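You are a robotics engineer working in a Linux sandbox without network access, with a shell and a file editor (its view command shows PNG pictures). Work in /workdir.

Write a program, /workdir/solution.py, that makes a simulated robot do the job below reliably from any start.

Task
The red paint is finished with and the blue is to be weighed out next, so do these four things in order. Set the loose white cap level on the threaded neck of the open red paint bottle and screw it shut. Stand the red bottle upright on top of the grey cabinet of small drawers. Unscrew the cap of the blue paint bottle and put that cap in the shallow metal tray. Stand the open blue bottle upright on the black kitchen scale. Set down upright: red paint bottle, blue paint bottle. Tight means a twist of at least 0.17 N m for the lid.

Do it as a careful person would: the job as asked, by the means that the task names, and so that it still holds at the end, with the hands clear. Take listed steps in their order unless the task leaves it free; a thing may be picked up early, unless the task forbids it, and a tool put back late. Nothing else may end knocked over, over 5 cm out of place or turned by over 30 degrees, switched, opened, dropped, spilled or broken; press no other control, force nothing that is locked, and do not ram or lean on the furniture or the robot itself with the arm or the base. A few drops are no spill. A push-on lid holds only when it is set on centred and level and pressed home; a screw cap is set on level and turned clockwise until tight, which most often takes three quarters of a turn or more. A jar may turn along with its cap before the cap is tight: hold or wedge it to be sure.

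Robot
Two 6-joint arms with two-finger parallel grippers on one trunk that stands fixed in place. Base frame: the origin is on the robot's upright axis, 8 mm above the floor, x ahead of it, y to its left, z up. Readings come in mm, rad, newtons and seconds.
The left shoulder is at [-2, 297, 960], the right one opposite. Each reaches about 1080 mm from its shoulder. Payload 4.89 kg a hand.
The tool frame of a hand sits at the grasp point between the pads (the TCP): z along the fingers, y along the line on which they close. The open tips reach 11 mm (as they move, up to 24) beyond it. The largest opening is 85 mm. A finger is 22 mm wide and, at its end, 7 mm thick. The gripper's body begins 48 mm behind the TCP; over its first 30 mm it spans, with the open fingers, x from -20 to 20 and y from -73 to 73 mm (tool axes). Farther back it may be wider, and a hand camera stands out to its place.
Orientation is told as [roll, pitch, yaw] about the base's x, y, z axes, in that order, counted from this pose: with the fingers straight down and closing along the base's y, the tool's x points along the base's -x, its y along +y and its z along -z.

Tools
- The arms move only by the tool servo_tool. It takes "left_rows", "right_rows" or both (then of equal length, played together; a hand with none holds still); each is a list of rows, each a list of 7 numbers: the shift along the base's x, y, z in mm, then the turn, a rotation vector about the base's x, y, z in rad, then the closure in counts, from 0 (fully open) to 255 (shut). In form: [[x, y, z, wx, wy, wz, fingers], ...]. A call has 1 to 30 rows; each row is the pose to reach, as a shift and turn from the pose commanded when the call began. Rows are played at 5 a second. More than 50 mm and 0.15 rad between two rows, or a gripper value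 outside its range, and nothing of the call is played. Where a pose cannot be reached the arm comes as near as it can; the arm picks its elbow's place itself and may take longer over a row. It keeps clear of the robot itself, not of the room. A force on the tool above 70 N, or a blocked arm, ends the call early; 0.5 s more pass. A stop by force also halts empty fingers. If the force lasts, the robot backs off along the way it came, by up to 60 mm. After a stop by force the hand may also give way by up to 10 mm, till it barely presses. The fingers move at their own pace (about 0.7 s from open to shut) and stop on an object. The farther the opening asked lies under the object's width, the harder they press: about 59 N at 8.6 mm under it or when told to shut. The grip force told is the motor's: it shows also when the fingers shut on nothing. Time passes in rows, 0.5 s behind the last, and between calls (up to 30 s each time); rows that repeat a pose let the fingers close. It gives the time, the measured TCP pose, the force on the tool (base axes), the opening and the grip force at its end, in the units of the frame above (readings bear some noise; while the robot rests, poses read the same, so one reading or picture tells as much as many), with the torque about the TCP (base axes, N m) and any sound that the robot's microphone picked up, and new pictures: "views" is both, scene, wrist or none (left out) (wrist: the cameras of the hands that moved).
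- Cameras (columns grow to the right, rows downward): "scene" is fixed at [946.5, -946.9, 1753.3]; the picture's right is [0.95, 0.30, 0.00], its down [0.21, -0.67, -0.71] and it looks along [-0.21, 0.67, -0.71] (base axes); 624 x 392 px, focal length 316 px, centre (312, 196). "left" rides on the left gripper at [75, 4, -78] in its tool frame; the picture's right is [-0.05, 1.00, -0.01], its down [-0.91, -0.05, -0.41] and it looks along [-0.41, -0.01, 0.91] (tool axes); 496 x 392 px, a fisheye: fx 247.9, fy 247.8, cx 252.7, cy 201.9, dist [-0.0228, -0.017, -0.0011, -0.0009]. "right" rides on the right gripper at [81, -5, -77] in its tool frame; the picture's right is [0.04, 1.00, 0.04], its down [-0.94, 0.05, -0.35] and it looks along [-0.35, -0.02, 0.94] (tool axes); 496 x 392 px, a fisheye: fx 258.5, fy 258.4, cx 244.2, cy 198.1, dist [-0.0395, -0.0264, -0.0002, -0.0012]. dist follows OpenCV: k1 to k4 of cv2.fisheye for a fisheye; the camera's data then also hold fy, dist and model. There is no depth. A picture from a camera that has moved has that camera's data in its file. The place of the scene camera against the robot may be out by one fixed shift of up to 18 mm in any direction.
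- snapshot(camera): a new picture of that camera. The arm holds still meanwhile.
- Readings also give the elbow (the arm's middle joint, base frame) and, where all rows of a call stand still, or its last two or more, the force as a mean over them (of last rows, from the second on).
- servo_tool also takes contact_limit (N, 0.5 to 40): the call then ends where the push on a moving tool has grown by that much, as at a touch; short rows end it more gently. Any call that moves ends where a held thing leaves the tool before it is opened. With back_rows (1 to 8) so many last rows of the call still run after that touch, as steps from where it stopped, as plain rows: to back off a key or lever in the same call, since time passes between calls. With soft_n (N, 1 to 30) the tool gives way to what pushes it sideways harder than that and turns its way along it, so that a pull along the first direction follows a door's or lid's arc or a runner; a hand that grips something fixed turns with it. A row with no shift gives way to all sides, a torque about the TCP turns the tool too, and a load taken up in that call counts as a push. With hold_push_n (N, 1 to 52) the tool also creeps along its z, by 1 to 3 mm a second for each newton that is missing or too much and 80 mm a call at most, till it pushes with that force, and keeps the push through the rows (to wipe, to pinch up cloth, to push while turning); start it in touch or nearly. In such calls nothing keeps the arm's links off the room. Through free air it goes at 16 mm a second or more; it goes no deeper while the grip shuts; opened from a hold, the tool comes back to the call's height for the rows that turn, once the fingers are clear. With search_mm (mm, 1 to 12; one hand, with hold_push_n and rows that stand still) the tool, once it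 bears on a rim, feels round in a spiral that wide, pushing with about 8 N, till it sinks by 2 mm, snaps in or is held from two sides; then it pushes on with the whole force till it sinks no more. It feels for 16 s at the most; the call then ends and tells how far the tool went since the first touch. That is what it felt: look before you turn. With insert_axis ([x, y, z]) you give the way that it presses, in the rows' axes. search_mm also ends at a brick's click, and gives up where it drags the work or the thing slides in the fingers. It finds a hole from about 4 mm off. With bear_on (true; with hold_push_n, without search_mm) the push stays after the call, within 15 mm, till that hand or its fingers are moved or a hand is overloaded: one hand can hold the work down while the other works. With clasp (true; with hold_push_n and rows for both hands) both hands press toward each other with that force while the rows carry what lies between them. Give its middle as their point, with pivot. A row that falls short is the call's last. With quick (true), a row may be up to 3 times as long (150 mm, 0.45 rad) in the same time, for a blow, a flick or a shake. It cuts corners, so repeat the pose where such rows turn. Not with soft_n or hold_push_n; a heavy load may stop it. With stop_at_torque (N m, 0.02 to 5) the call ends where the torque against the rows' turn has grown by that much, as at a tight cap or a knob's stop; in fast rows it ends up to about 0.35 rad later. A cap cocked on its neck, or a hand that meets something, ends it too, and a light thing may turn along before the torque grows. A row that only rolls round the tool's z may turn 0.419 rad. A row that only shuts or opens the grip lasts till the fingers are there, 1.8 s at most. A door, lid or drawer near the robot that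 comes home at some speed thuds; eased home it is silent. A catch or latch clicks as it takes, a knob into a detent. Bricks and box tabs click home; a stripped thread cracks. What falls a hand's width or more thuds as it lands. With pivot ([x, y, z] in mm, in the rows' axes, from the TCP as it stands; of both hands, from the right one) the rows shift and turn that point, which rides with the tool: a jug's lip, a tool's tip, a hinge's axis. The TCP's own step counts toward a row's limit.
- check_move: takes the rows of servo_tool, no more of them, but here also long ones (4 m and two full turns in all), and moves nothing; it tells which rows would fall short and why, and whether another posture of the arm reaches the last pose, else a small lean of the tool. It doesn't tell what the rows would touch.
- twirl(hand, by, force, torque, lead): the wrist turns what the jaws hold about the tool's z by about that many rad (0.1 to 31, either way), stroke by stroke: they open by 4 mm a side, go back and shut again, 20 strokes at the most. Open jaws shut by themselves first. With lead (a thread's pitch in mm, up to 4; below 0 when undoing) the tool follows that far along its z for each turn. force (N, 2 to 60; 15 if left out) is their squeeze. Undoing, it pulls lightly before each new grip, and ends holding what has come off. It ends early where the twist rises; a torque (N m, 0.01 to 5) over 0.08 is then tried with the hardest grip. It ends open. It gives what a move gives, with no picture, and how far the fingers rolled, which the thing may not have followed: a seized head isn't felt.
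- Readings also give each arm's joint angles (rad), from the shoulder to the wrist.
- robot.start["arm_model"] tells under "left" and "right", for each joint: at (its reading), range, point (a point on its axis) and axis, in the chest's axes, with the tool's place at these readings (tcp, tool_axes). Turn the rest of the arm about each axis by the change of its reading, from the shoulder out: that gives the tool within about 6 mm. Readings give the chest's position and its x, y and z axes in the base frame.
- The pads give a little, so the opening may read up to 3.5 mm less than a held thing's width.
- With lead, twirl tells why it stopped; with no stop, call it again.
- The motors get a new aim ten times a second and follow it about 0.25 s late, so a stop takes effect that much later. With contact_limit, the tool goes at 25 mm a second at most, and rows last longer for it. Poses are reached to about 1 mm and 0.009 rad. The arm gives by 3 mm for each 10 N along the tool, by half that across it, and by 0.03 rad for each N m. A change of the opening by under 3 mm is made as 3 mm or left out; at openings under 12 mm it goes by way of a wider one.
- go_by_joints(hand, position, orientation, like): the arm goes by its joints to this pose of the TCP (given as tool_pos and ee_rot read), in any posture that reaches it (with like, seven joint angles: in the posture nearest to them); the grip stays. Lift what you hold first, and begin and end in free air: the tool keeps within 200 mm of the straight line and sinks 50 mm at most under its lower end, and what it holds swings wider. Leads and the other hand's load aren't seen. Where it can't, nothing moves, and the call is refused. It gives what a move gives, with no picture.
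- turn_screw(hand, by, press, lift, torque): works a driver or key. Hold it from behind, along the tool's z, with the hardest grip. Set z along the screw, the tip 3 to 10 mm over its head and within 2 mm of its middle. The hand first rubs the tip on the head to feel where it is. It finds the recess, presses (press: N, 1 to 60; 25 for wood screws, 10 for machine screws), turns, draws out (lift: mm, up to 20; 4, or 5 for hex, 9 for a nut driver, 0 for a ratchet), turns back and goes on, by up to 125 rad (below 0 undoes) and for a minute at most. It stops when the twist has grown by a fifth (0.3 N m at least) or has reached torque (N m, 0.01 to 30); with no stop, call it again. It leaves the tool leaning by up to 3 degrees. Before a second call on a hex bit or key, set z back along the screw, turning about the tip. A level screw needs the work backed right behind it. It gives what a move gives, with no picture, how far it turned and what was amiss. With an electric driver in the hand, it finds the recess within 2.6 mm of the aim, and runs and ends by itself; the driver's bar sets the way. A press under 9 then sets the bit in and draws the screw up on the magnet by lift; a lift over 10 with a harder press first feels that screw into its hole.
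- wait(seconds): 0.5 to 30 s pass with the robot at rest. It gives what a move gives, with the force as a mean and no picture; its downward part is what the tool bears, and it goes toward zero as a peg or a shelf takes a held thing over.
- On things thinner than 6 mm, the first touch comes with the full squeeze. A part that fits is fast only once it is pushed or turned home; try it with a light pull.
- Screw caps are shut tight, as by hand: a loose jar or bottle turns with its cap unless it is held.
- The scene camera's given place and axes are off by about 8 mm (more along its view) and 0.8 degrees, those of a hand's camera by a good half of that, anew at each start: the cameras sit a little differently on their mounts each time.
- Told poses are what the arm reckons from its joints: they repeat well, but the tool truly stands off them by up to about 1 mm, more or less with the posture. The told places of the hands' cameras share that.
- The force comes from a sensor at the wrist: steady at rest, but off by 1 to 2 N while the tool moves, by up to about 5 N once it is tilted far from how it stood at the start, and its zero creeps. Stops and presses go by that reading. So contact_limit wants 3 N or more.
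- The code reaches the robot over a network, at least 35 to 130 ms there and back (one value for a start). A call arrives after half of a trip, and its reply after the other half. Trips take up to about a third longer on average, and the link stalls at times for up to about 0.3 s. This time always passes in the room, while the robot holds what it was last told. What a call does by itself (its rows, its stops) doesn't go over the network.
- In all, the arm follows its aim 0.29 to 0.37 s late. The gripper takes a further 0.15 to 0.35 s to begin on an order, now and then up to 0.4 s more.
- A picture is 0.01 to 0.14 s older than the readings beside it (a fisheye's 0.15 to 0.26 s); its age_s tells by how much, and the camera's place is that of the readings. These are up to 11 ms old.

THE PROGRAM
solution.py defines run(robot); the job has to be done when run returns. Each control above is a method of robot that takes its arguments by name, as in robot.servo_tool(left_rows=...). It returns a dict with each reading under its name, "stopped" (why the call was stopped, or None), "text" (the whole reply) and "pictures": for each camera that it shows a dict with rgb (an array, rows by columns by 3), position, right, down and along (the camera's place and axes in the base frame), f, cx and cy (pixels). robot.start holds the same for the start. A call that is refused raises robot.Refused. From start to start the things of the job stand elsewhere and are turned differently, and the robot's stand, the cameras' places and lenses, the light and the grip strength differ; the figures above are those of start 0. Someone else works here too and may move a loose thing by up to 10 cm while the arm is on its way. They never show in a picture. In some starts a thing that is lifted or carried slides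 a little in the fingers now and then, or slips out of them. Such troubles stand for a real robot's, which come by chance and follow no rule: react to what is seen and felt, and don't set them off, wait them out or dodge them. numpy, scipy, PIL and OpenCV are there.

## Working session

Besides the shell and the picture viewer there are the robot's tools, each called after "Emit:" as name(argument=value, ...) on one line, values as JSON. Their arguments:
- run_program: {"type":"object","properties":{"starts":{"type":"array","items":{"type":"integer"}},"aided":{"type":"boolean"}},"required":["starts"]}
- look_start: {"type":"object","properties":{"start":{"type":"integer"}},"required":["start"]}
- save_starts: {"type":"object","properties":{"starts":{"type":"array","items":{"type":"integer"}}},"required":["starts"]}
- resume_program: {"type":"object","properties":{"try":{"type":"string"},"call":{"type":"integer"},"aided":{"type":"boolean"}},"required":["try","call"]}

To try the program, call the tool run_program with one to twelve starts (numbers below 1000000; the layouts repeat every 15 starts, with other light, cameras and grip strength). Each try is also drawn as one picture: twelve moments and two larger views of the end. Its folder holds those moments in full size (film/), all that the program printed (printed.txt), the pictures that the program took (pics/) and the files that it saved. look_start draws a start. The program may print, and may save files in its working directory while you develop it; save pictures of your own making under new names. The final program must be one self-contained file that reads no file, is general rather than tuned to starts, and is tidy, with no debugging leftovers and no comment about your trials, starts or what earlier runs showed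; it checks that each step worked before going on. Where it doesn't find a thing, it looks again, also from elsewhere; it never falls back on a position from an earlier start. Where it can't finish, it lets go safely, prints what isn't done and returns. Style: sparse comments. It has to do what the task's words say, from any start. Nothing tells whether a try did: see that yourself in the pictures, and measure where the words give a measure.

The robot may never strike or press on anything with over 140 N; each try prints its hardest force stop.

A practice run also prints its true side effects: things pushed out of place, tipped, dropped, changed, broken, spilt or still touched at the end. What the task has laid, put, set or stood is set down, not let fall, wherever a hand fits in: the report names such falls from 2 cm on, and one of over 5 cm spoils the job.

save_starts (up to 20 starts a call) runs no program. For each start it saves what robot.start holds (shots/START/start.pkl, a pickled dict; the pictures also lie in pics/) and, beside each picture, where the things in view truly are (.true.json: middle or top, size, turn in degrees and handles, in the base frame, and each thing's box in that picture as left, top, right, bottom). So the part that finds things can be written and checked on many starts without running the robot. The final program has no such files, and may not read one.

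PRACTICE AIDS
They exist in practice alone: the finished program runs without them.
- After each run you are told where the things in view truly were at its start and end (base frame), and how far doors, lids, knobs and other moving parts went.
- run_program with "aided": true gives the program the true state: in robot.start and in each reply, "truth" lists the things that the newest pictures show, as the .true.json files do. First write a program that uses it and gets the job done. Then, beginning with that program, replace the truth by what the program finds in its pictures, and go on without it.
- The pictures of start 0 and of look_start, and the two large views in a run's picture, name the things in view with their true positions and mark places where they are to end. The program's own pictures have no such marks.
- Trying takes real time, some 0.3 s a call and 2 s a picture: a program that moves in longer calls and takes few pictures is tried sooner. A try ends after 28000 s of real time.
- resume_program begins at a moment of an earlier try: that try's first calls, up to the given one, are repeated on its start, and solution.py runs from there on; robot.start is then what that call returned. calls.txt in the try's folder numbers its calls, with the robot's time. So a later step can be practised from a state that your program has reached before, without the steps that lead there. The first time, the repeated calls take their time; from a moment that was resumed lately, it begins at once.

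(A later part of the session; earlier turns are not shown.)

```bash
cd /workdir; cat src/50_bench.py src/60_job.py
```

```text
class Bench:
    """What is known of the workplace, and the looking that finds it out."""
    HUES = {"red": 0, "blue": -132}

    def __init__(self, rig):
        self.rig, self.solids, self.arm = rig, rig.solids, rig.arms["right"]
        self.mount = np.zeros(6)

    def views(self):
        pictures = self.rig.reply["pictures"].items()
        return [View(picture, self.rig.bodies(), self.mount if name == "right" else np.zeros(6)) for name, picture in pictures]

    def shoot(self):
        self.arm.play([self.arm.pose], views="wrist")
        view = self.views()[0]
        view.balance(self.feet(15, clear_of=("scale", "tray")))
        return view

    def feet(self, step, middle=None, reach=150, clear_of=()):
        """A lattice over all that a thing may stand on."""
        counter = self.solids["counter"]
        feet = counter.at(grid(*[np.arange(8 - half, half - 8, step) for half in COUNTER], [counter.height]))
        if middle is not None:
            feet = feet[norm((feet - middle)[:, :2]) < reach]
        for name in self.solids.keys() & set(clear_of):
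            feet = feet[self.solids[name].outside(feet) > 8]
        for name in self.solids.keys() & {"scale", "cabinet"}:
            feet[self.solids[name].outside(feet) < 0, 2] += self.solids[name].height
        return feet

    def bottles(self):
        return {name: solid for name, solid in self.solids.items() if isinstance(solid, Bottle)}

    def look_at(self, point, distance, heading=None, slant=0.0, ignore=()):
        """Take a picture from the best place with a clear sight of the point."""
        arm = self.arm
        poses = poses_at(point, grid(HEADINGS, [-0.3, 0, 0.25, 0.5, 0.75], [0]))
        poses = np.vstack([shifted(poses, -tool_axes(poses) @ (arm.camera + distance * sight)) for sight in (arm.gaze, UP)])
        sights = poses[:, :3] + tool_axes(poses) @ arm.camera - point
        lines = point + np.linspace(0.1, 1, 12)[:, None, None] * sights
        gaps = [solid.distance(lines) for name, solid in self.solids.items() if name not in ignore and solid.height > 30]
        gaps += [norm(lines - centre) - radius for centre, radius in zip(*self.rig.partner(arm).body())]
        costs = tightness(arm.clearance(poses), 40) + np.clip(1 - np.min(gaps, (0, 1)) / 18, 0, 3) * 2
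        costs += 2 * np.abs(np.arccos(np.clip(sights[:, 2] / distance, -1, 1)) - slant) + 0.1 * arm.effort(poses)
        if heading is not None:
            costs += 0.7 * np.abs(wrap(poses[:, 3] - heading))
        arm.travel(poses, costs)
        return self.shoot()

    def furnish(self, views, place, margin):
        cabinet = Solid(place[:3], CABINET_HEIGHT, np.add(CABINET, 5), place[3], margin=margin)
        top = find_counter(views, cabinet)
        counter = Solid(top[:3] - COUNTER_HEIGHT * UP, COUNTER_HEIGHT, COUNTER, top[3], margin=0)
        wall = Solid(counter.at([0, COUNTER[1] + 500, 0]), 3000, (3000, 500), counter.yaw, margin=margin + 15)
        self.solids.update(cabinet=cabinet, counter=counter, wall=wall)

    def find_furniture(self):
        """A first idea of the cabinet, the counter and the wall, from afar."""
        places = grid(np.arange(250, 1100, 24), np.arange(-900, 900, 24), [COUNTER_HEIGHT], np.arange(-np.pi, np.pi, 0.11))
        ahead = (places[:, :2] * level(places[:, 3] + np.pi / 2)[:, :2]).sum(-1)
        places = places[(ahead > 400) & (norm(places[:, :2]) < 1100)]
        views = self.views()
        place, score = find_cabinet(views, places)
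        for heading, enough in ((-0.5, 0.18), (0.5, 0.14)):
            if score < enough:
                self.arm.travel(np.r_[self.arm.pose[:3], heading, 0.4, 0])
                self.arm.play([self.arm.pose], views="wrist")
                views += self.views()
                place, score = find_cabinet(views, places)
        if score < 0.11:
            raise Trouble("the cabinet is not to be seen")
        self.furnish(views, place, 45)

    def overview(self, turn=0.0):
        counter = self.solids["counter"]
        return [self.look_at(counter.at([u, -105, counter.height]), 450, counter.yaw + np.pi / 2 + turn) for u in (-310, 10, 330)]

    def explore(self):
        """Measure the furniture from close by, find the things on it, and calibrate the hand's camera."""
        views, cabinet = self.overview(), self.solids["cabinet"]
        feet = cabinet.at(grid(np.arange(-200, 201, 20), np.arange(-60, 61, 20), [0]))
        place, score = find_cabinet(views[:2], np.c_[feet, np.full(len(feet), cabinet.yaw)])
        if score < 0.15:
            raise Trouble("the cabinet is not where it seemed to be")
        self.furnish(views, place, 10)
        self.take_stock(views)
        place[2] = self.calibrate()
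        self.furnish(views, climb(cabinet_score(views[:2], 25, 1.2), place, (3, 3, 0, 0.01))[0], 10)
        cap = self.solids["cap"]
        self.take_stock(views)
        self.solids["cap"] = cap

    def calibrate(self):
        """Correct the camera's mount from several sightings of the loose cap; returns the height it lies at."""
        facing = self.solids["counter"].yaw + np.pi / 2
        for _ in range(3):
            sightings = []
            for turn, slant, distance in ((-1.4, 0, 280), (0, 0.7, 250), (1.4, 0, 280), (0.3, 0.3, 220)):
                view = self.locate("cap", distance, facing + turn, slant)
                sightings.append((view, view.project(self.solids["cap"].foot + 14 * UP)))

            def misses(unknowns):
                self.mount[:] = unknowns[3:]
                pixels = [view.project(unknowns[:3] + 14 * UP) - pixel for view, pixel in sightings]
                return np.r_[np.ravel(pixels) / 0.35, self.mount[:3] / 2.5, self.mount[3:] / 0.005]

            fit = least_squares(misses, np.r_[self.solids["cap"].foot, self.mount], x_scale=[1] * 6 + [0.002] * 3)
            if norm(misses(fit.x)) < 6 and abs(fit.x[2] - self.solids["cap"].foot[2]) < 25:
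                self.solids["cap"].foot = fit.x[:3]
                return fit.x[2]
            self.mount[:] = 0
        raise Trouble("the sightings of the cap do not agree")

    def take_stock(self, views):
        for name in ("scale", "tray", "bottles", "cap"):
            self.spot(name, views)

    def spot(self, name, views, middle=None):
        """Look for a thing in these views, near the middle if there is one; True if it is there."""
        tall = [self.solids["cabinet"]]
        if name == "scale":
            found = find_scale(views, self.feet(10, middle, clear_of=("cabinet",)) * [1, 1, 0] + self.top * UP)
        elif name == "tray":
            found = find_tray(views, self.feet(8, middle, clear_of=("cabinet", "scale")))
        elif name == "cap":
            tall += [replace(bottle, radius=21) for bottle in self.bottles().values()]
            found = find_cap(views, self.feet(4, middle, clear_of=("cabinet", "tray", *self.bottles())), tall)
        else:
            return name in self.enter(find_bottles(views, self.feet(4, middle, clear_of=("tray",)), tall))
        if found:
            self.solids[name] = found
        return bool(found)

    @property
    def top(self):
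        return self.solids["counter"].foot[2] + COUNTER_HEIGHT

    def enter(self, found):
        """Match bottles to those already known; returns the names of those seen."""
        seen = {}
        pairs = [(abs(np.degrees(np.angle(new.colour / old.colour))) / 14 + norm(new.foot - old.foot) / 400, name, i)
                 for (name, old), (i, new) in product(self.bottles().items(), enumerate(found))]
        pairs += [(0.9 + abs(new.hue - hue) / 50, name, i) for (name, hue), (i, new) in product(self.HUES.items(), enumerate(found))
                  if name not in self.solids and new.capped == (name == "blue")]
        for cost, name, i in sorted(pairs):
            if cost < 1.35 and name not in seen and i not in seen.values():
                seen[name] = i
        for i, new in enumerate(found):
            name = next((name for name in seen if seen[name] == i), f"bottle {len(self.solids)}")
            self.solids[name] = new
        return seen

    def locate(self, name, distance=260, heading=None, slant=0.2):
        """Find a thing afresh from close by, searching wider if need be; returns the view that shows it."""
        misses = 0
        for _ in range(8):
            known = self.solids.get(name)
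            if known and misses % 3 < 2:
                view = self.look_at(known.foot + known.height / 2 * UP, distance + 120 * (misses % 3), heading, slant, (name,))
                if not self.spot(name, [view], known.foot):
                    misses, heading = misses + 1, self.arm.pose[3] + 1.2
                elif norm(self.solids[name].foot - known.foot) < 30:
                    return view
            else:
                self.take_stock(self.overview((0.7, -0.7, 0)[misses // 3 % 3]))
                misses += 3 - misses % 3
        raise Trouble(f"the {name} is not to be found")
GRIP_HEIGHT, HOLD_HEIGHT = 66, 58
CAP_GRIP = 10
FINGERTIP = 23.5


class Job:
    def __init__(self, robot):
        self.rig = Rig(robot)
        self.bench, self.solids = Bench(self.rig), self.rig.solids
        self.holder, self.worker = self.rig.arms["left"], self.rig.arms["right"]

    def prepare(self):
        self.bench.find_furniture()
        self.ready_holder()
        self.bench.explore()

    def ready_holder(self):
        """Turn the holding hand over, so that it can reach in level with its camera on top."""
        arm = self.holder
        arm.travel(np.array([330, 250, 1300, 0, 0, 0.0]))
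        gates = grid([330, 370, 410], [60, 100], [1200, 1250], [-0.9], [1.42], [np.pi])
        swings = np.linspace(arm.joints, arm.solve(gates, flipped=True)[0], 20)
        room = arm.joint_clearance(swings.reshape(-1, 6)).reshape(20, -1).min(0)
        arm.flip_to(gates[np.minimum(room, arm.clearance(gates, flipped=True) + 50).argmax()])
        self.rest_holder()

    def rest_holder(self):
        rests = grid([250, 320, 390], [200, 280, 360, 440], [1150, 1300], [-0.3, 0.2, 0.7], [0.9, 1.42, 2.0], [np.pi])
        costs = tightness(self.holder.clearance(rests), 30) - self.solids["counter"].outside(rests[:, :3]) / 200
        self.holder.travel(rests, costs + 0.1 * self.holder.effort(rests))

    # Carrying bottles

    @staticmethod
    def bottle_load(lean, roll):
        spheres = np.array([(0, 0, z - GRIP_HEIGHT, r) for z, r in ((18, 18), (40, 19), (62, 19), (90, 13))], float)
        spheres[:, :3] = spheres[:, :3] @ tool_axes([0, 0, 0, 0, lean, roll])
        return spheres

    def grip_options(self, feet, lean, roll, name, **conditions):
        """Poses for gripping a bottle on any of these feet, and how cramped they are."""
        poses = np.vstack([poses_at(foot + GRIP_HEIGHT * UP, grid(HEADINGS, [lean], [roll])) for foot in feet])
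        conditions = dict(ignore=(name,), opening=60, load=np.zeros((0, 4)), **conditions)
        stops = (poses, backed(poses, 55), backed(poses, 110), shifted(poses, 30 * UP))
        return poses, tightness(np.min([self.worker.clearance(stop, **conditions) for stop in stops], 0))

    def pick_bottle(self, name, targets):
        """Take the bottle with a lean that also serves for setting it down on one of the targets."""
        arm = self.worker
        for _ in range(4):
            foot, options = self.solids[name].foot, []
            for lean, roll in product((0.45, 0.25, 0.65, 0.85), (0, np.pi)):
                poses, costs = self.grip_options([foot], lean, roll, name)
                costs += self.grip_options(targets, lean, roll, name)[1].min() + abs(lean - 0.45) + roll / 4
                options.append((poses, costs + 0.1 * arm.effort(poses)))
            poses, costs = (np.concatenate(part) for part in zip(*options))
            grasp = backed(arm.travel(backed(poses, 110), costs), -110)
            arm.opening = 60
            if not self.bench.spot(name, [self.bench.shoot()], foot):
                self.bench.locate(name)
            elif norm(self.solids[name].foot - foot) < 8:
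                grasp[:3] = self.solids[name].foot + GRIP_HEIGHT * UP
                break
        else:
            raise Trouble(f"the {name} bottle keeps moving")
        self.reach_in(arm, grasp, 60)
        if not 30 < arm.grip(31) < 41 or arm.reading("finger_force") < 3:
            raise Trouble(f"the {name} bottle is not in the fingers")
        arm.load, self.carried = self.bottle_load(*grasp[4:]), self.solids.pop(name)
        arm.line(shifted(arm.pose, 15 * UP))

    @staticmethod
    def reach_in(arm, pose, distance):
        arm.line(backed(pose, distance))
        if arm.feel(pose[:3] - arm.pose[:3], 5):
            arm.line(backed(arm.pose, distance))
            raise Trouble(f"something is in the way of the {arm.name} hand")

    def put_bottle(self, name, targets):
        arm = self.worker
        poses, costs = self.grip_options(targets, *arm.pose[4:], name)
        costs += 0.1 * arm.effort(poses) + norm(poses[:, :2] - targets[0][:2]) / 100
        pose = shifted(arm.travel(shifted(poses, 25 * UP), costs), -25 * UP)
        if not arm.feel(-33 * UP):
            raise Trouble(f"the {name} bottle found nothing to stand on")
        arm.grip(60)
        arm.load, self.solids[name] = arm.load[:0], replace(self.carried, foot=pose[:3] - GRIP_HEIGHT * UP)
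        arm.line(backed(pose, 110))
        if not self.bench.spot(name, [self.bench.shoot()], pose[:3]):
            self.bench.locate(name)
        if norm(self.solids[name].foot - pose[:3] + GRIP_HEIGHT * UP) > 20:
            raise Trouble(f"the {name} bottle is not where it was put")

    # Holding a bottle while its cap is turned

    def hold_options(self, foot, name):
        """Poses for holding a bottle there, and how cramped they are for both hands."""
        holder, worker = self.holder, self.worker
        nobody = (np.zeros((0, 3)), [])
        poses = poses_at(foot + HOLD_HEIGHT * UP, grid(HEADINGS, [np.pi / 2 - 0.06], [np.pi]))
        turning = np.vstack([poses_at(foot + z * UP, grid(HEADINGS[1::2], [0], [0])) for z in (110, 150)])
        room = np.min([holder.clearance(backed(poses, back), ignore=(name, "counter"), opening=70, others=nobody)
                       for back in (0, 35, 70)], 0)
        costs = tightness(room) + tightness(np.sort(worker.clearance(turning, ignore=(name,), opening=40, others=nobody))[2])
        for i in np.nonzero(costs < 100)[0]:
            centres, radii = holder.spheres(holder.solve(poses[i:i + 1])[0], 36, holder.load)
            links = dict(others=(centres[0, :17], radii[:17]), ignore=(name,), opening=40)
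            costs[i] += tightness(np.sort(worker.clearance(turning, **links))[2])
            if name == "red" and "cap" in self.solids:
                fetching = poses_at(self.solids["cap"].foot + 35 * UP, grid(HEADINGS, [0], [0]))
                room = worker.clearance(fetching, others=(centres[0], radii), ignore=(name, "cap", "counter"), opening=45)
                costs[i] += tightness(np.sort(room)[-3])
        return poses, costs

    def work_spot(self, name):
        """The nearest place where both hands can work on the bottle; None if it stands well."""
        foot = self.solids[name].foot
        if self.hold_options(foot, name)[1].min() < 1:
            return None
        feet = self.bench.feet(25)
        feet = feet[(self.solids["counter"].outside(feet) < -60) & (norm(feet - self.holder.base) < 950)]
        for other, solid in self.solids.items():
            if other not in (name, "counter"):
                feet = feet[solid.outside(feet) > 45]
        best, best_cost = None, 100
        for spot in sorted(feet, key=lambda spot: norm(spot - foot)):
            cost = norm(spot - foot) / 400
            if cost < best_cost:
                cost += self.hold_options(spot, name)[1].min()
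            if cost < best_cost:
                cost += self.grip_options([spot], 0.45, 0, name)[1].min()
            if cost < best_cost:
                best, best_cost = spot, cost
        if best is None:
            raise Trouble(f"there is no room to hold the {name} bottle")
        return best

    def watch(self, name, heading):
        """Find the bottle from straight above it."""
        foot = self.solids[name].foot
        poses = poses_at(foot + 190 * UP, grid(HEADINGS, [0], [0]))
        self.worker.travel(poses, tightness(self.worker.clearance(poses)) + np.abs(wrap(HEADINGS - heading)))
        return self.bench.spot(name, [self.bench.shoot()], foot) and norm(self.solids[name].foot - foot) < 10

    def hold(self, name):
        """Bring the bottle to where there is room, and hold it on the counter."""
        arm = self.holder
        self.bench.locate(name)
        spot = self.work_spot(name)
        if spot is not None:
            self.pick_bottle(name, [spot])
            self.put_bottle(name, [spot])
        poses, costs = self.hold_options(self.solids[name].foot, name)
        side = poses[costs.argmin(), 3] + np.pi
        self.watch(name, side)
        arm.opening = 70
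        pose = backed(arm.travel(backed(poses, 70), costs + 0.05 * arm.effort(poses)), -70)
        if not self.watch(name, side) or norm(self.solids[name].foot + HOLD_HEIGHT * UP - pose[:3]) > 12:
            raise Trouble(f"the {name} bottle has moved")
        pose[:3] = self.solids[name].foot + HOLD_HEIGHT * UP
        self.reach_in(arm, pose, 55)
        if not 29 < arm.grip(0) < 41 or not self.watch(name, side):
            raise Trouble(f"the {name} bottle is not held")
        return self.solids[name].foot

    def let_go(self):
        arm = self.holder
        if arm.opening < 70:
            arm.grip(70)
            arm.line(backed(arm.pose, 70))
        self.rest_holder()

    # Caps

    def touch_top(self, name):
        """The top of a held bottle, found with shut fingers."""
        arm, bottle = self.worker, self.solids[name]
        arm.opening = 0
        arm.line(np.r_[bottle.foot + (bottle.height + FINGERTIP + 14) * UP, arm.pose[3:]])
        if not arm.feel(-28 * UP):
            raise Trouble(f"the top of the {name} bottle was not felt")
        top = np.r_[bottle.foot[:2], arm.position[2] - FINGERTIP]
        arm.line(shifted(arm.pose, 12 * UP))
        return top

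    def pick_cap(self):
        arm = self.worker
        for _ in range(4):
            foot = self.solids["cap"].foot
            poses = poses_at(foot + 26 * UP, grid(HEADINGS, [0], [0]))
            room = np.min([arm.clearance(backed(poses, back), ignore=("cap", "counter"), opening=45) for back in (0, 40, 80)], 0)
            arm.opening = 45
            pose = arm.travel(backed(poses, 100), tightness(room) + 0.1 * arm.effort(poses))
            if not self.bench.spot("cap", [self.bench.shoot()], foot):
                self.bench.locate("cap")
            elif norm(self.solids["cap"].foot - foot) < 8:
                break
        else:
            raise Trouble("the cap keeps moving")
        pose[:3] = self.solids["cap"].foot + 26 * UP
        arm.line(backed(pose, 25))
        if not arm.feel(-38 * UP) or arm.position[2] > pose[2] + 4:
            raise Trouble("the fingers did not get down beside the cap")
        arm.line(shifted(arm.pose, 3 * UP))
        if not 20.5 < arm.grip(19) < 28:
            raise Trouble("the cap is not in the fingers")
        arm.load = np.array([[0, 0, 16, 12.0]])
        del self.solids["cap"]
        arm.line(shifted(arm.pose, 20 * UP))

    def seat_cap(self, rim):
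        arm = self.worker
        poses = poses_at(rim + 40 * UP, grid(HEADINGS, [0], [0]))
        arm.travel(shifted(poses, 15 * UP), tightness(arm.clearance(poses, ignore=("red",))) + 0.3 * arm.effort(poses))
        arm.line(np.r_[rim + 34 * UP, arm.pose[3:]])
        touched = arm.feel(-22 * UP)
        print("seat", touched, arm.position - rim)
        if touched and arm.position[2] > rim[2] + 21:
            arm.play([arm.pose] * 3, hold_push_n=8, search_mm=7)
            print("searched", arm.position - rim)
        if not touched or arm.position[2] > rim[2] + 21:
            raise Trouble("the cap did not go onto the neck")

    def twirl(self, by, torque):
        reply = self.rig.call("twirl", hand=self.worker.name, by=by, force=30, lead=4 * np.sign(by), torque=torque)
        self.worker.resync()
        print(reply["text"].split("\n")[0][:300], reply["stopped"])
        return reply["text"]

    def cap_red(self):
        arm = self.worker
        self.hold("red")
        rim = self.touch_top("red")
        self.pick_cap()
        self.seat_cap(rim)
        arm.load = arm.load[:0]
        outcome = self.twirl(12, 0.3)
        arm.grip(45)
        arm.line(shifted(arm.pose, 30 * UP))
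        print("top over rim", self.touch_top("red") - rim, rim[2] - self.bench.top)
        if "rose to the torque" not in outcome:
            raise Trouble("the cap did not get tight")
        arm.line(shifted(arm.pose, 50 * UP))
        self.let_go()

    def shelve_red(self):
        cabinet = self.solids["cabinet"]
        targets = cabinet.at(grid([0, -50, 50, -100, 100], [-10], [cabinet.height]))
        self.pick_bottle("red", targets)
        self.put_bottle("red", targets)

    def uncap_blue(self):
        arm = self.worker
        self.bench.locate("tray")
        self.hold("blue")
        top = self.touch_top("blue")
        arm.grip(45)
        if arm.feel(top + CAP_GRIP * UP - arm.pose[:3], 5):
            raise Trouble("the fingers did not get down beside the blue cap")
        if "come off" not in self.twirl(-14, 1.0):
            raise Trouble("the blue cap did not come off")
        arm.opening, arm.load = 19, np.array([[0, 0, 16, 12.0]])
        arm.line(shifted(arm.pose, 35 * UP))
        tray = self.solids["tray"]
        poses = poses_at(tray.at([0, 12, 3]), grid(HEADINGS, [0, 0.2, 0.4, 0.55, 0.7], [0, 2.7, -2.7]))
        poses = backed(poses, 26)
        room = np.min([arm.clearance(shifted(poses, z * UP), ignore=("tray", "counter"), opening=35) for z in (0, 45)], 0)
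        room = np.minimum(room, arm.clearance(shifted(poses, 45 * UP)) + 10)
        arm.travel(shifted(poses, 45 * UP), tightness(room, 15) + 3 * poses[:, 4] + 0.1 * arm.effort(poses))
        if not arm.feel(-52 * UP):
            raise Trouble("the tray was not felt")
        print("tray at", arm.position[2] - self.bench.top, arm.pose[3:])
        arm.grip(35)
        arm.load = arm.load[:0]
        arm.line(shifted(arm.pose, 60 * UP))
        self.let_go()

    def weigh_blue(self):
        self.bench.locate("scale", 330)
        targets = [self.solids["scale"].at([0, 18, SCALE_HEIGHT])]
        self.pick_bottle("blue", targets)
        self.put_bottle("blue", targets)


def run(robot):
    job = Job(robot)
    for step in (job.prepare, job.cap_red, job.shelve_red, job.uncap_blue, job.weigh_blue):
        step()
        print(step.__name__, "done at", job.rig.reply["time"])
```

```bash
cd /workdir; ls runs | tail -20; ls runs/015_start0; cut -c1-190 runs/015_start0/log.txt | grep -v "TEXT stopped in row" | awk 'NR>=1' | cut -c1-150 | sed -n 1,260p | grep -v "^    truth" | awk '{print}' | head -150
```

```text
008_start0
008_start5
009_start1
009_start10
009_start11
009_start13
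009_start14
009_start2
009_start3
009_start4
009_start6
009_start7
009_start8
009_start9
010_start0
011_start0
012_start0
013_start0
014_start0
015_start0
calls.txt
film
film.png
log.txt
pics
printed.txt
solution.py
1 t10 ready_holder>travel l servo 8  [ 329.6  249.7 1299.8] w 85.3 gf 0.1 F [ 0.6 -0.9 -0.1] Mz -0.01 
2 t14 ready_holder>flip_to l go_by 0  [ 330.    59.7 1199.8] w 85.3 gf 0.1 F [ 1.8 -2.5 -2.7] Mz 0.02 
3 t18 ready_holder>rest_holder>travel l servo 16  [ 390.   280.1 1150.3] w 85.3 gf 0.1 F [ 0.8 -3.5 -1.9] Mz 0.43 
4 t21 explore>overview>look_at>travel r servo 13  [ 594.1   36.3 1173.6] w 85.3 gf 0.2 F [-0.3 -0.1  0.4] Mz -0.01 
5 t22 explore>overview>look_at>shoot r servo 1 {'views': 'wrist'} [ 594.1   36.3 1173.5] w 85.3 gf 0.1 F [-0.2 -0.3  0.3] Mz -0.02 
6 t25 explore>overview>look_at>travel r servo 12  [ 785.  -169.  1173.6] w 85.3 gf 0.1 F [-0.1  0.  -0.1] Mz -0.01 
7 t26 explore>overview>look_at>shoot r servo 1 {'views': 'wrist'} [ 784.9 -168.9 1173.5] w 85.3 gf 0.0 F [0.  0.2 0.1] Mz 0.0 
8 t30 explore>overview>look_at>travel r servo 16  [ 916.9 -546.1 1166.9] w 85.3 gf 0.1 F [0.4 0.7 1.2] Mz 0.04 
9 t31 explore>overview>look_at>shoot r servo 1 {'views': 'wrist'} [ 917.1 -546.2 1166.3] w 85.3 gf 0.1 F [0.3 0.5 0.7] Mz 0.04 
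    spot scale True [ 898.8 -315.7  786.2] 0
    spot tray True [1099.5 -482.6  786.2] 0
    spot bottles False  {'bottle 7': ([1146.0, -252.0, 786.0], 8, np.True_, np.float64(0.9)), 'bottle 8': ([1084.0, -194.0, 786.0], 31, np.True_, np.f
    spot cap True [529.2 -33.3 786.2] 0
10 t46 explore>calibrate>locate>look_at>travel r servo 22  [601.7 -70.2 997.5] w 85.3 gf 0.0 F [0.2 0.4 0.3] Mz -0.02 
11 t47 explore>calibrate>locate>look_at>shoot r servo 1 {'views': 'wrist'} [601.7 -70.4 997.8] w 85.3 gf 0.0 F [0.1 0.2 0.2] Mz -0.04 
    spot cap True [526.6 -36.  786.2] 0
12 t52 explore>calibrate>locate>look_at>travel r servo 17  [487.1 -60.4 945.3] w 85.3 gf 0.1 F [ 0.6  0.1 -0.2] Mz 0.04 
13 t52 explore>calibrate>locate>look_at>shoot r servo 1 {'views': 'wrist'} [487.1 -60.5 945.3] w 85.3 gf 0.0 F [ 0.4  0.1 -0.2] Mz 0.03 
    spot cap True [529.9 -30.2 786.2] 0
14 t57 explore>calibrate>locate>look_at>travel r servo 17  [485.4  37.4 997.9] w 85.3 gf 0.1 F [-0.3  0.  -0.2] Mz -0.02 
15 t58 explore>calibrate>locate>look_at>shoot r servo 1 {'views': 'wrist'} [485.5  37.4 997.8] w 85.3 gf 0.1 F [-0.3 -0.1 -0.3] Mz -0.01 
    spot cap True [524.9 -31.6 786.2] 0
16 t62 explore>calibrate>locate>look_at>travel r servo 14  [518.3 -23.3 923.4] w 85.3 gf 0.2 F [0.  0.6 0.2] Mz 0.02 
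17 t62 explore>calibrate>locate>look_at>shoot r servo 1 {'views': 'wrist'} [518.2 -23.2 923.4] w 85.3 gf 0.1 F [0.  0.7 0.2] Mz 0.02 
    spot cap True [527.9 -31.2 786.2] 0
    spot scale True [ 895.5 -319.6  791.1] 0
    spot tray True [1093.4 -486.2  791.1] 0
    spot bottles False  {'bottle 7': ([1140.0, -256.0, 791.0], 8, np.True_, np.float64(0.97)), 'bottle 8': ([1079.0, -199.0, 791.0], 31, np.True_, np.
    spot cap True [526.9 -34.2 791.1] 0
18 t72 hold>locate>look_at>travel r servo 15  [545.6 -35.1 958.4] w 85.3 gf 0.0 F [-0.2  0.5 -0.7] Mz -0.03 
19 t76 hold>locate>look_at>travel r servo 15  [572.6 -48.1 993.7] w 85.3 gf 0.1 F [ 0.4  0.3 -0.3] Mz 0.02 
20 t77 hold>locate>look_at>shoot r servo 1 {'views': 'wrist'} [572.6 -48.  993.6] w 85.3 gf 0.1 F [ 0.1  0.1 -0.4] Mz -0.01 
    spot red True [567.3  83.7 791.1] 0.87
21 t82 hold>pick_bottle>travel r servo 15  [551.7   3.9 973.6] w 85.3 gf 0.0 F [ 0.  -0.2  0.7] Mz 0.0 
22 t85 hold>pick_bottle>travel r servo 14  [532.7  50.2 956.4] w 85.3 gf 0.0 F [ 0.5 -0.1  0.5] Mz 0.09 
23 t86 hold>pick_bottle>shoot r servo 1 {'views': 'wrist'} [534.1  49.6 956.5] w 60.3 gf 0.1 F [ 0.4 -0.2  0.5] Mz 0.07 
    spot red True [568.6  84.4 791.1] 0.89
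24 t89 hold>pick_bottle>reach_in>line r servo 6  [549.8  66.2 911.2] w 60.3 gf 0.2 F [0.3 0.  1.2] Mz 0.07 
25 t96 hold>pick_bottle>reach_in>feel r servo 30 {'contact_limit': 5} [568.4  84.6 857.6] w 60.3 gf 0.2 F [ 0.7 -0.1  1.3] Mz 0.1 
26 t98 hold>pick_bottle>grip r servo 1  [568.4  84.6 857.8] w 34.8 gf 17.5 F [0.8 0.4 3.9] Mz 0.1 
27 t99 hold>pick_bottle>line r servo 3  [568.1  84.6 872.2] w 34.8 gf 17.4 F [ 0.5  0.4 -0.5] Mz 0.04 
28 t102 hold>put_bottle>travel r servo 11  [484.8  40.8 882.1] w 34.8 gf 17.1 F [ 0.5 -0.1 -0.2] Mz 0.08 
29 t106 hold>put_bottle>feel r servo 22 {'contact_limit': 4} [484.9  41.1 857.7] w 34.8 gf 17.5 F [0.1 0.2 1.1] Mz 0.05 STOP stopped in row 19 (right 
30 t108 hold>put_bottle>grip r servo 1  [484.9  41.1 857.7] w 60.1 gf 0.0 F [0.1 0.2 1.1] Mz 0.05 
31 t110 hold>put_bottle>line r servo 9  [451.1   6.2 956.6] w 60.1 gf 0.1 F [0.7 0.2 0.1] Mz 0.06 
32 t111 hold>put_bottle>shoot r servo 1 {'views': 'wrist'} [451.    6.2 956.3] w 60.1 gf 0.2 F [0.4 0.  0. ] Mz 0.05 
    spot red True [485.6  40.9 791.1] 0.87
33 t116 hold>watch>travel r servo 18  [485.8  40.6 980.8] w 60.1 gf 0.1 F [-0.2 -0.4 -0.5] Mz -0.02 
34 t117 hold>watch>shoot r servo 1 {'views': 'wrist'} [485.7  40.7 980.7] w 60.1 gf 0.0 F [-0.1 -0.5 -0.5] Mz -0.02 
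    spot red True [483.2  40.4 791.1] 0.85
35 t121 hold>travel l servo 15  [436.   90.6 853. ] w 70.5 gf 0.1 F [ 2.5 -3.1 -3.1] Mz 0.08 
36 t122 hold>watch>travel r servo 1  [482.5  39.4 980.8] w 60.1 gf 0.1 F [ 0.2 -0.3 -0.4] Mz 0.0 
37 t123 hold>watch>shoot r servo 1 {'views': 'wrist'} [482.6  39.5 980.8] w 60.1 gf 0.1 F [ 0.2 -0.5 -0.3] Mz -0.01 
    spot red True [483.5  40.5 791.1] 0.85
38 t125 hold>reach_in>line l servo 3  [444.8  79.  852.2] w 70.5 gf 0.0 F [ 2.  -2.7 -3.5] Mz 0.09 
39 t132 hold>reach_in>feel l servo 30 {'contact_limit': 5} [483.5  40.1 849.1] w 70.5 gf 0.1 F [ 1.7 -3.  -3.6] Mz 0.15 
40 t134 hold>grip l servo 1  [483.4  40.2 849.3] w 33.5 gf 55.3 F [ 1.9 -3.  -3.3] Mz 0.11 
41 t135 hold>watch>travel r servo 1  [483.6  39.9 980.6] w 60.1 gf 0.1 F [ 0.2 -0.2 -0.1] Mz -0.03 
42 t136 hold>watch>shoot r servo 1 {'views': 'wrist'} [483.5  39.9 980.6] w 60.1 gf 0.0 F [ 0.2 -0.3 -0.1] Mz -0.02 
    spot red True [483.8  41.4 791.1] 0.82
43 t138 touch_top>line r servo 6  [483.4  41.  930.8] w 0.0 gf 47.4 F [0.1 0.3 0.1] Mz -0.01 
44 t141 touch_top>feel r servo 18 {'contact_limit': 4} [483.9  41.1 914.4] w 0.0 gf 47.5 F [0.1 0.5 1.1] Mz -0.02 STOP stopped in row 13 (right hand):
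45 t142 touch_top>line r servo 3  [483.6  41.  926.2] w 0.0 gf 47.6 F [ 0.2  0.  -0.2] Mz -0.02 
46 t145 pick_cap>travel r servo 10  [525.3 -34.2 917.4] w 44.5 gf 0.0 F [-0.2  0.3  0. ] Mz -0.02 
47 t146 pick_cap>shoot r servo 1 {'views': 'wrist'} [525.1 -34.1 917.4] w 44.5 gf 0.0 F [-0.2  0.   0. ] Mz -0.02 
    spot cap True [525.1 -34.1 791.1] 0
48 t148 pick_cap>line r servo 7  [524.7 -34.4 842.1] w 44.5 gf 0.0 F [0.2 0.  0.5] Mz -0.01 
49 t153 pick_cap>feel r servo 25 {'contact_limit': 4} [525.  -34.1 814.5] w 44.5 gf 0.0 F [0.  0.2 0.4] Mz -0.01 STOP stopped in row 21 (right hand): 
50 t154 pick_cap>line r servo 1  [525.1 -33.9 817.5] w 44.5 gf 0.1 F [ 0.3  0.3 -0.3] Mz -0.01 
51 t155 pick_cap>grip r servo 1  [525.1 -33.9 817.6] w 23.1 gf 23.6 F [ 0.   0.4 -0.1] Mz -0.01 
52 t156 pick_cap>line r servo 3  [524.9 -34.  836.9] w 23.1 gf 23.6 F [-0.4  0.6 -0.4] Mz -0.02 
53 t159 seat_cap>travel r servo 11  [483.4  41.5 945.4] w 23.1 gf 23.7 F [0.1 0.5 0.3] Mz -0.01 
54 t161 seat_cap>line r servo 4  [483.5  41.5 925.1] w 23.1 gf 23.7 F [0.  0.4 0. ] Mz 0.0 
55 t163 seat_cap>feel r servo 14 {'contact_limit': 4} [484.   41.5 915.3] w 23.1 gf 23.4 F [-0.1  0.3  1.2] Mz 0.0 STOP stopped in row 8 (right hand):
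56 t169 seat_cap r servo 3 {'hold_push_n': 8, 'search_mm': 7} [485.9  40.4 906.1] w 23.1 gf 23.4 F [-0.6 -0.2  0.6] Mz 0.0 STOP stopped in row 3 (righ
    TEXT the right tool went since the first touch: [1.7, -1.2, -9.4] | stopped in row 3 (right hand): it sank and bears again, or is held from two si
57 t187 twirl r twirl 0 {'by': 12, 'force': 30, 'lead': np.int64(4), 'torque': 0.3} [485.5  40.5 903.4] w 35.1 gf 0.0 F [0. 0. 0.] Mz -0.02 STOP the t
    TEXT fingers rolled: 3.997 | strokes: 3 | stopped: the twist at the wrist rose to the torque asked for
58 t189 grip r servo 1  [485.5  40.5 903.4] w 45.2 gf 0.0 F [0.  0.2 0. ] Mz -0.02 
59 t190 line r servo 4  [485.2  40.3 933.4] w 45.2 gf 0.1 F [ 0.1  0.1 -0.8] Mz -0.03 
60 t192 touch_top>line r servo 1  [483.5  40.8 931. ] w 0.0 gf 47.0 F [-0.2 -0.1 -0.4] Mz -0.01 
61 t194 touch_top>feel r servo 18 {'contact_limit': 4} [483.8  41.2 918. ] w 0.0 gf 49.6 F [-0.3  0.4  0.6] Mz 0.0 STOP stopped in row 10 (right hand)
62 t196 touch_top>line r servo 3  [484.   41.  930.3] w 0.0 gf 47.5 F [ 0.1  0.  -0.4] Mz -0.03 
63 t198 line r servo 6  [483.   41.7 979.8] w 0.0 gf 47.1 F [-0.1  0.2 -0.4] Mz -0.02 
64 t199 let_go>grip l servo 1  [483.7  40.4 849. ] w 69.9 gf 0.1 F [ 2.1 -2.8 -3.5] Mz 0.08 
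65 t201 let_go>line l servo 7  [434.3  89.7 853.6] w 69.9 gf 0.1 F [ 2.6 -3.2 -3.1] Mz 0.07 
66 t206 let_go>rest_holder>travel l servo 20  [ 389.9  439.9 1149.8] w 69.9 gf 0.1 F [ 1.2 -4.  -0.9] Mz 0.48 
67 t212 pick_bottle>travel r servo 22  [454.6 -19.2 980.2] w 0.0 gf 47.2 F [-0.1  0.5  0.4] Mz 0.02 
68 t216 pick_bottle>travel r servo 21  [529.8  29.9 956.3] w 0.0 gf 47.3 F [-0.5  0.1 -0.7] Mz -0.08 
69 t218 pick_bottle>shoot r servo 1 {'views': 'wrist'} [529.7  29.8 956.4] w 59.5 gf 0.1 F [-0.7 -0.2 -0.5] Mz -0.1 
    spot red True [483.4  39.7 791.1] 0.91
70 t221 pick_bottle>reach_in>line r servo 6  [508.5  33.  911. ] w 59.5 gf 0.1 F [-0.1  0.  -0.5] Mz -0.05 
71 t228 pick_bottle>reach_in>feel r servo 30 {'contact_limit': 5} [483.1  39.6 857.1] w 59.5 gf 0.1 F [ 0.   0.  -0.4] Mz -0.09 
72 t229 pick_bottle>grip r servo 1  [483.1  39.6 857.3] w 34.3 gf 18.7 F [0.1 0.2 0.3] Mz -0.08 
73 t230 pick_bottle>line r servo 3  [482.9  39.4 872. ] w 34.3 gf 19.4 F [-0.1 -0.1 -2.1] Mz -0.1 
74 t236 put_bottle>travel r servo 23  [ 753.1   73.8 1181.7] w 34.3 gf 19.5 F [-0.1  0.1 -0.6] Mz 0.05 
75 t240 put_bottle>feel r servo 22 {'contact_limit': 4} [ 752.9   74.1 1157.5] w 34.3 gf 19.2 F [0.5 0.2 1.2] Mz 0.08 STOP stopped in row 19 (right ha
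76 t242 put_bottle>grip r servo 1  [ 752.9   74.1 1157.5] w 60.1 gf 0.1 F [0.2 0.5 0.9] Mz 0.06 
77 t244 put_bottle>line r servo 9  [ 729.4   32.2 1256.1] w 60.1 gf 0.1 F [0.4 0.5 0.1] Mz 0.06 
78 t245 put_bottle>shoot r servo 1 {'views': 'wrist'} [ 729.4   32.1 1256.1] w 60.1 gf 0.1 F [0.4 0.3 0. ] Mz 0.07 
    spot red True [ 753.2   73.  1091.1] 0.94
79 t250 locate>look_at>travel r servo 22  [ 977.1 -424.4  953.4] w 60.1 gf 0.2 F [0.  0.1 0.9] Mz -0.01 
80 t251 locate>look_at>shoot r servo 1 {'views': 'wrist'} [ 977.  -424.3  953.3] w 60.1 gf 0.0 F [0.  0.2 0.7] Mz -0.02 
    spot tray True [1093.1 -483.8  791.1] 0
81 t257 hold>locate>look_at>travel r servo 26  [ 390.6  -11.9 1040.1] w 60.1 gf 0.0 F [-0.5  0.1 -0.7] Mz -0.06 
82 t258 hold>locate>look_at>shoot r servo 1 {'views': 'wrist'} [ 390.9  -12.  1040.1] w 60.1 gf 0.1 F [-0.3  0.  -0.5] Mz -0.06 
    spot blue False [423.7  -7.3 791.1] 0.57
83 t263 hold>locate>look_at>travel r servo 19  [ 403.2  -12.4 1079.5] w 60.1 gf 0.1 F [-0.3  0.6 -0.8] Mz -0.01 
84 t268 hold>locate>look_at>travel r servo 18  [ 416.1  -11.9 1120. ] w 60.1 gf 0.0 F [-0.2  0.1  0.2] Mz 0.01 
85 t272 hold>locate>look_at>travel r servo 18  [ 427.1  -11.8 1156.5] w 60.1 gf 0.1 F [ 0.  -0.2 -0.6] Mz -0.03 
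86 t273 hold>locate>look_at>shoot r servo 1 {'views': 'wrist'} [ 427.1  -11.8 1156.4] w 60.1 gf 0.0 F [-0.1 -0.1 -0.7] Mz -0.02 
    spot blue False [423.7  -7.3 791.1] 0.57
87 t278 hold>locate>overview>look_at>travel r servo 19  [ 489.3   16.6 1160.2] w 60.1 gf 0.0 F [-0.8  0.3  0.3] Mz -0.01 
88 t282 hold>locate>overview>look_at>travel r servo 19  [ 552.7   44.8 1164.4] w 60.1 gf 0.1 F [-0.3  0.1 -0.1] Mz -0.01 
89 t283 hold>locate>overview>look_at>shoot r servo 1 {'views': 'wrist'} [ 552.6   44.8 1164.4] w 60.1 gf 0.1 F [-0.3 -0.2 -0.2] Mz -0.01 
90 t286 hold>locate>overview>look_at>travel r servo 13  [ 778.2 -182.3 1164.6] w 60.1 gf 0.0 F [-0.6  0.1 -0.2] Mz -0.03 
91 t287 hold>locate>overview>look_at>shoot r servo 1 {'views': 'wrist'} [ 778.1 -182.  1164.6] w 60.1 gf 0.1 F [-0.4  0.3 -0.2] Mz -0.04 
92 t290 hold>locate>overview>look_at>travel r servo 12  [ 872.6 -360.5 1123.6] w 60.1 gf 0.0 F [-0.4  0.1  0.6] Mz 0.01 
93 t291 hold>locate>overview>look_at>shoot r servo 1 {'views': 'wrist'} [ 872.5 -360.2 1123.7] w 60.1 gf 0.1 F [-0.4  0.1  0.5] Mz 0.01 
    spot scale True [ 894.4 -317.5  791.1] 0
    spot tray True [1091.1 -481.8  791.1] 0
    spot bottles False  {'bottle 7': ([1138.0, -256.0, 791.0], 8, np.True_, np.float64(0.97)), 'bottle 8': ([1077.0, -198.0, 791.0], 30, np.True_, np.
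    spot cap True [ 862.  -373.8  809.1] 0
94 t301 hold>locate>look_at>travel r servo 17  [ 758.2 -230.1 1081. ] w 60.1 gf 0.0 F [0.1 0.  0. ] Mz -0.04 
95 t305 hold>locate>look_at>travel r servo 16  [ 649.9 -106.  1039.7] w 60.1 gf 0.1 F [ 0.  -0.2  0.4] Mz 0.02 
96 t306 hold>locate>look_at>shoot r servo 1 {'views': 'wrist'} [ 649.9 -106.1 1039.7] w 60.1 gf 0.1 F [-0.2 -0.1  0.4] Mz 0.02 
    spot blue True [618.2 -92.6 791.1] 0.94
97 t311 hold>watch>travel r servo 19  [ 634.3  -99.4 1010.5] w 60.1 gf 0.1 F [ 0.1 -0.1 -0.1] Mz 0.02 
98 t316 hold>watch>travel r servo 19  [619.  -92.4 981.2] w 60.1 gf 0.2 F [-0.1  0.3 -0.4] Mz -0.02 
99 t316 hold>watch>shoot r servo 1 {'views': 'wrist'} [618.9 -92.5 981.2] w 60.1 gf 0.0 F [ 0.2  0.3 -0.4] Mz -0.02 
    spot blue True [617.2 -92.8 791.1] 0.93
100 t323 hold>travel l servo 22  [557.  -57.5 852.7] w 69.9 gf 0.0 F [ 2.4 -3.4 -2.8] Mz 0.28 
101 t324 hold>watch>travel r servo 1  [617.8 -92.9 981.4] w 60.1 gf 0.0 F [-0.1  0.5 -0.1] Mz -0.03 
102 t325 hold>watch>shoot r servo 1 {'views': 'wrist'} [617.9 -92.9 981.3] w 60.1 gf 0.0 F [ 0.   0.3 -0.2] Mz -0.03 
    spot blue True [617.2 -93.  791.1] 0.93
103 t327 hold>reach_in>line l servo 3  [570.  -65.5 852.9] w 69.9 gf 0.0 F [ 2.1 -3.6 -3.2] Mz 0.34 
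104 t333 hold>reach_in>feel l servo 30 {'contact_limit': 5} [616.6 -93.  849.3] w 69.9 gf 0.1 F [ 2.3 -3.7 -3.4] Mz 0.32 
105 t335 hold>grip l servo 1  [616.6 -93.  849.4] w 33.5 gf 58.5 F [ 2.1 -3.6 -3.1] Mz 0.31 
106 t336 hold>watch>travel r servo 1  [617.9 -92.9 981.3] w 60.1 gf 0.0 F [ 0.   0.1 -0.4] Mz -0.03 
107 t337 hold>watch>shoot r servo 1 {'views': 'wrist'} [617.9 -92.9 981.3] w 60.1 gf 0.0 F [ 0.   0.4 -0.3] Mz -0.02 
    spot blue True [616.8 -93.5 791.1] 0.92
108 t339 touch_top>line r servo 6  [616.8 -93.6 930.4] w 0.0 gf 47.3 F [-0.3  0.3 -0.1] Mz -0.02 
109 t342 touch_top>feel r servo 18 {'contact_limit': 4} [617.  -93.7 918.1] w 0.0 gf 48.6 F [-0.4  0.1  0.5] Mz -0.03 STOP stopped in row 11 (right ha
110 t343 touch_top>line r servo 3  [616.7 -93.8 929.4] w 0.0 gf 47.6 F [-0.3  0.2 -0.9] Mz -0.02 
111 t345 grip r servo 1  [616.7 -93.8 929.9] w 45.2 gf 0.0 F [-0.3  0.3 -0.5] Mz -0.04 
112 t349 feel r servo 17 {'contact_limit': 5} [616.7 -93.5 904.3] w 45.2 gf 0.1 F [0.1 0.1 0.2] Mz -0.01 
113 t381 twirl r twirl 0 {'by': -14, 'force': 30, 'lead': np.int64(-4), 'torque': 1.0} [617.1 -92.5 913.7] w 23.7 gf 58.4 F [-0.2  0.2 -0.5] Mz -0.01 
    TEXT fingers rolled: -6.283 | strokes: 3 | stopped: it has come off its thread and is still held
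114 t383 line r servo 5  [616.8 -92.7 948.9] w 23.7 gf 25.3 F [-0.3  0.  -0.7] Mz 0.0 
115 t388 travel r servo 22  [ 665.1 -236.9 1091.9] w 23.7 gf 25.1 F [-0.4  0.4 -0.6] Mz -0.01 
```

View /workdir/start0/pics/000_scene.png

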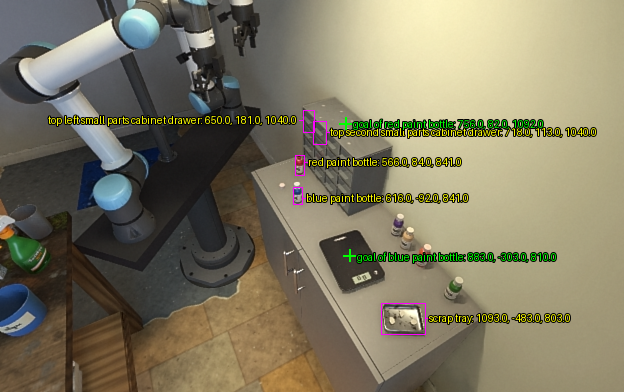

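```bash
cd /workdir; cat dev/data.py; cat dev/fake.py | head -40; ls dev; sed -n 115,140p runs/015_start0/calls.txt | cut -c1-100 | head -3; cut -c1-190 runs/015_start0/log.txt | grep -v "TEXT stopped in row" | tail -42 | cut -c1-160
```

```text
import pickle, glob, re, numpy as np
from PIL import Image
def datasets():
    out = {}
    for f in sorted(glob.glob("/workdir/runs/00[89]_start*/data.pkl")):
        out[int(re.search(r"start(\d+)", f).group(1))] = pickle.load(open(f, "rb"))
    return dict(sorted(out.items()))
def mont(ims, out, cols, scale=1.0):
    ims = [Image.fromarray(np.clip(np.asarray(i), 0, 255).astype(np.uint8)) for i in ims]
    ims = [i.resize((int(i.width*scale), int(i.height*scale)), Image.BICUBIC) for i in ims]
    w, h = max(i.width for i in ims), max(i.height for i in ims)
    W = Image.new('RGB', (w*cols, h*((len(ims)+cols-1)//cols)))
    for k, i in enumerate(ims): W.paste(i, (k % cols*w, k//cols*h))
    W.save(out)
from fake import *
def views_of(S, d, mount=None):
    """(start views dict, list of (tag, view))"""
    rig = S.Rig(Fake(d["start"]))
    def bodies():
        b = [a.body() for a in rig.arms.values()]
        return np.vstack([x[0] for x in b]), np.concatenate([x[1] for x in b])
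    mounts = {c: np.zeros(6) for c in ("scene", "left", "right")}
    if mount is not None: mounts["right"] = mount
    first = {c: S.View(d["start"]["pictures"][c], bodies(), mounts[c]) for c in mounts}
    out = []
    for s in d.get("shots", []):
        rig.reply = {**rig.reply, **s["reply"]}
        out.append((s["tag"], S.View(s["pic"], bodies(), mounts[s["name"]])))
    return first, out
def true_cab(S, T):
    top = T["small parts cabinet top"]
    return S.Solid(np.array(top["top"]) - 300 * S.UP, 300, (200, 80), np.radians(top["yaw"]))
def grey_of(S,v,cab):
    return np.nanmedian(v.read(v.rgb,cab.at(S.grid(np.arange(-230,730,15),np.arange(-300,-100,15),[0]))),0)
def paint_of(S,v,cab,foot):
    grey=grey_of(S,v,cab)
    ch=S.chroma(v,grey); ch=np.float32(np.dstack([ch.real,ch.imag]))
    col=np.nanmedian(v.read(ch,foot+S.grid([-5,0,5],[-5,0,5],[50,60])),0)@[1,1j]
    return S.paint_map(v,grey,col)
import sys, pickle, glob, types, importlib.util, numpy as np
sys.path.insert(0,'/workdir/dev')
def load_src(extra=()):
    m = types.ModuleType("sol"); sys.modules["sol"] = m
    exec(compile("\n\n".join(open(f).read() for f in sorted(glob.glob("/workdir/src/*.py")) + list(extra)), "sol", "exec"), m.__dict__)
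    return m
class Fake:
    class Refused(Exception): pass
    def __init__(self, start): self.start = start
np.set_printoptions(precision=2, suppress=True, linewidth=200)
base.py
cam.py
collect.py
data.py
e1.py
e2.py
e3.py
e4.py
e5.py
fake.py
hook.py
kin.py
mont.py
t_bot.py
t_cab.py
t_cab2.py
t_cal.py
t_col.py
t_prof.py
t_rect.py
t_rest.py
t_round.py
115 388.1 s servo_tool
116 393.0 s servo_tool
117 397.9 s servo_tool
114 t383 line r servo 5  [616.8 -92.7 948.9] w 23.7 gf 25.3 F [-0.3  0.  -0.7] Mz 0.0 
115 t388 travel r servo 22  [ 665.1 -236.9 1091.9] w 23.7 gf 25.1 F [-0.4  0.4 -0.6] Mz -0.01 
116 t393 travel r servo 21  [ 828.  -365.6 1053.5] w 23.7 gf 25.2 F [-0.3  0.1  0.1] Mz 0.05 
117 t398 travel r servo 21  [1074.6 -466.7  861.6] w 23.7 gf 25.8 F [ 0.4 -0.6  1.1] Mz 0.08 
118 t403 feel r servo 30 {'contact_limit': 4} [1074.7 -466.6  825.7] w 23.7 gf 25.7 F [ 0.4 -0.3  1.8] Mz 0.05 STOP stopped in row 24 (right hand): the force on
119 t405 grip r servo 1  [1074.7 -466.7  826.1] w 34.8 gf 0.1 F [ 0.5 -0.8  2.4] Mz 0.06 
120 t407 line r servo 6  [1074.6 -466.9  885.5] w 34.8 gf 0.1 F [ 0.7 -0.7  0.9] Mz 0.08 
121 t408 let_go>grip l servo 1  [616.5 -93.1 849.7] w 69.9 gf 0.1 F [ 2.5 -4.  -3.4] Mz 0.35 
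122 t410 let_go>line l servo 7  [556.4 -57.7 854.4] w 69.9 gf 0.1 F [ 2.8 -4.  -3.3] Mz 0.33 
123 t415 let_go>rest_holder>travel l servo 22  [ 389.2  439.8 1150.6] w 69.9 gf 0.0 F [ 2.2 -3.8 -0.9] Mz 0.52 
124 t421 locate>look_at>travel r servo 25  [ 982.2 -383.9  975.6] w 34.3 gf 0.0 F [0.3 0.2 0.5] Mz 0.05 
125 t427 locate>look_at>travel r servo 25  [ 889.7 -301.8 1065.8] w 34.8 gf 0.2 F [ 0.4 -0.2 -0.6] Mz 0.02 
126 t428 locate>look_at>shoot r servo 1 {'views': 'wrist'} [ 889.7 -302.  1065.8] w 34.3 gf 0.1 F [ 0.4 -0.4 -0.7] Mz 0.02 
    truth scrap tray [1093.0, -482.0, 803.0] tilt 0
    truth lid [1075.0, -198.0, 886.0] tilt 0
    truth lid [1035.0, -144.0, 886.0] tilt 0
    truth lid [1136.0, -255.0, 886.0] tilt 0
    spot scale False [ 894.4 -317.5  791.1] 0
127 t432 locate>look_at>travel r servo 16  [ 861.8 -316.5 1152.2] w 34.3 gf 0.1 F [-0.2 -0.2  0.4] Mz 0.05 
128 t433 locate>look_at>shoot r servo 1 {'views': 'wrist'} [ 861.8 -316.6 1152.2] w 34.8 gf 0.0 F [0.  0.1 0.3] Mz 0.03 
    truth lid [1075.0, -198.0, 886.0] tilt 0
    truth lid [1035.0, -144.0, 886.0] tilt 0
    truth lid [1136.0, -255.0, 886.0] tilt 0
    spot scale True [ 894.5 -317.6  791.1] 0
129 t437 pick_bottle>travel r servo 14  [ 657.8 -117.7  956.6] w 34.3 gf 0.0 F [-0.4 -0.2 -0.5] Mz -0.08 
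130 t438 pick_bottle>shoot r servo 1 {'views': 'wrist'} [ 658.2 -117.4  956.5] w 59.5 gf 0.0 F [ 0.  -0.2 -0.8] Mz -0.08 
    spot blue True [616.  -93.7 791.1] 0.88
131 t441 pick_bottle>reach_in>line r servo 6  [ 638.9 -106.4  910.9] w 59.5 gf 0.0 F [-0.2  0.  -0.3] Mz -0.08 
132 t448 pick_bottle>reach_in>feel r servo 30 {'contact_limit': 5} [616.3 -93.9 857. ] w 59.5 gf 0.1 F [-0.2 -0.1 -0.5] Mz -0.06 
133 t449 pick_bottle>grip r servo 1  [616.3 -93.9 857.1] w 34.3 gf 19.0 F [-0.1  0.1 -0.1] Mz -0.06 
134 t450 pick_bottle>line r servo 3  [615.6 -94.  872. ] w 34.3 gf 19.3 F [-0.4  0.1 -2. ] Mz -0.08 
135 t455 put_bottle>travel r servo 19  [ 883.2 -303.1  900. ] w 34.3 gf 19.0 F [ 0.1 -0.1 -0.4] Mz 0.03 
136 t459 put_bottle>feel r servo 22 {'contact_limit': 4} [ 883.6 -303.4  875.2] w 34.3 gf 18.8 F [-0.1  0.   0.9] Mz 0.03 STOP stopped in row 20 (right hand): t
137 t461 put_bottle>grip r servo 1  [ 883.6 -303.4  875.3] w 60.1 gf 0.1 F [-0.1  0.1  0.5] Mz 0.02 
138 t463 put_bottle>line r servo 9  [ 870.8 -349.7  974. ] w 60.1 gf 0.1 F [ 0.   0.1 -0.5] Mz 0.02 
139 t464 put_bottle>shoot r servo 1 {'views': 'wrist'} [ 870.8 -349.6  973.8] w 60.1 gf 0.1 F [ 0.   0.1 -0.4] Mz 0.02 
    truth blue paint bottle [883.0, -303.0, 860.0] tilt 0
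    truth lid [1075.0, -198.0, 886.0] tilt 0
    truth lid [1035.0, -144.0, 886.0] tilt 0
    truth lid [1083.0, -468.0, 810.0] tilt 42
    truth lid [1136.0, -255.0, 886.0] tilt 0
    spot blue True [ 883.4 -303.9  809.1] 0.88
```

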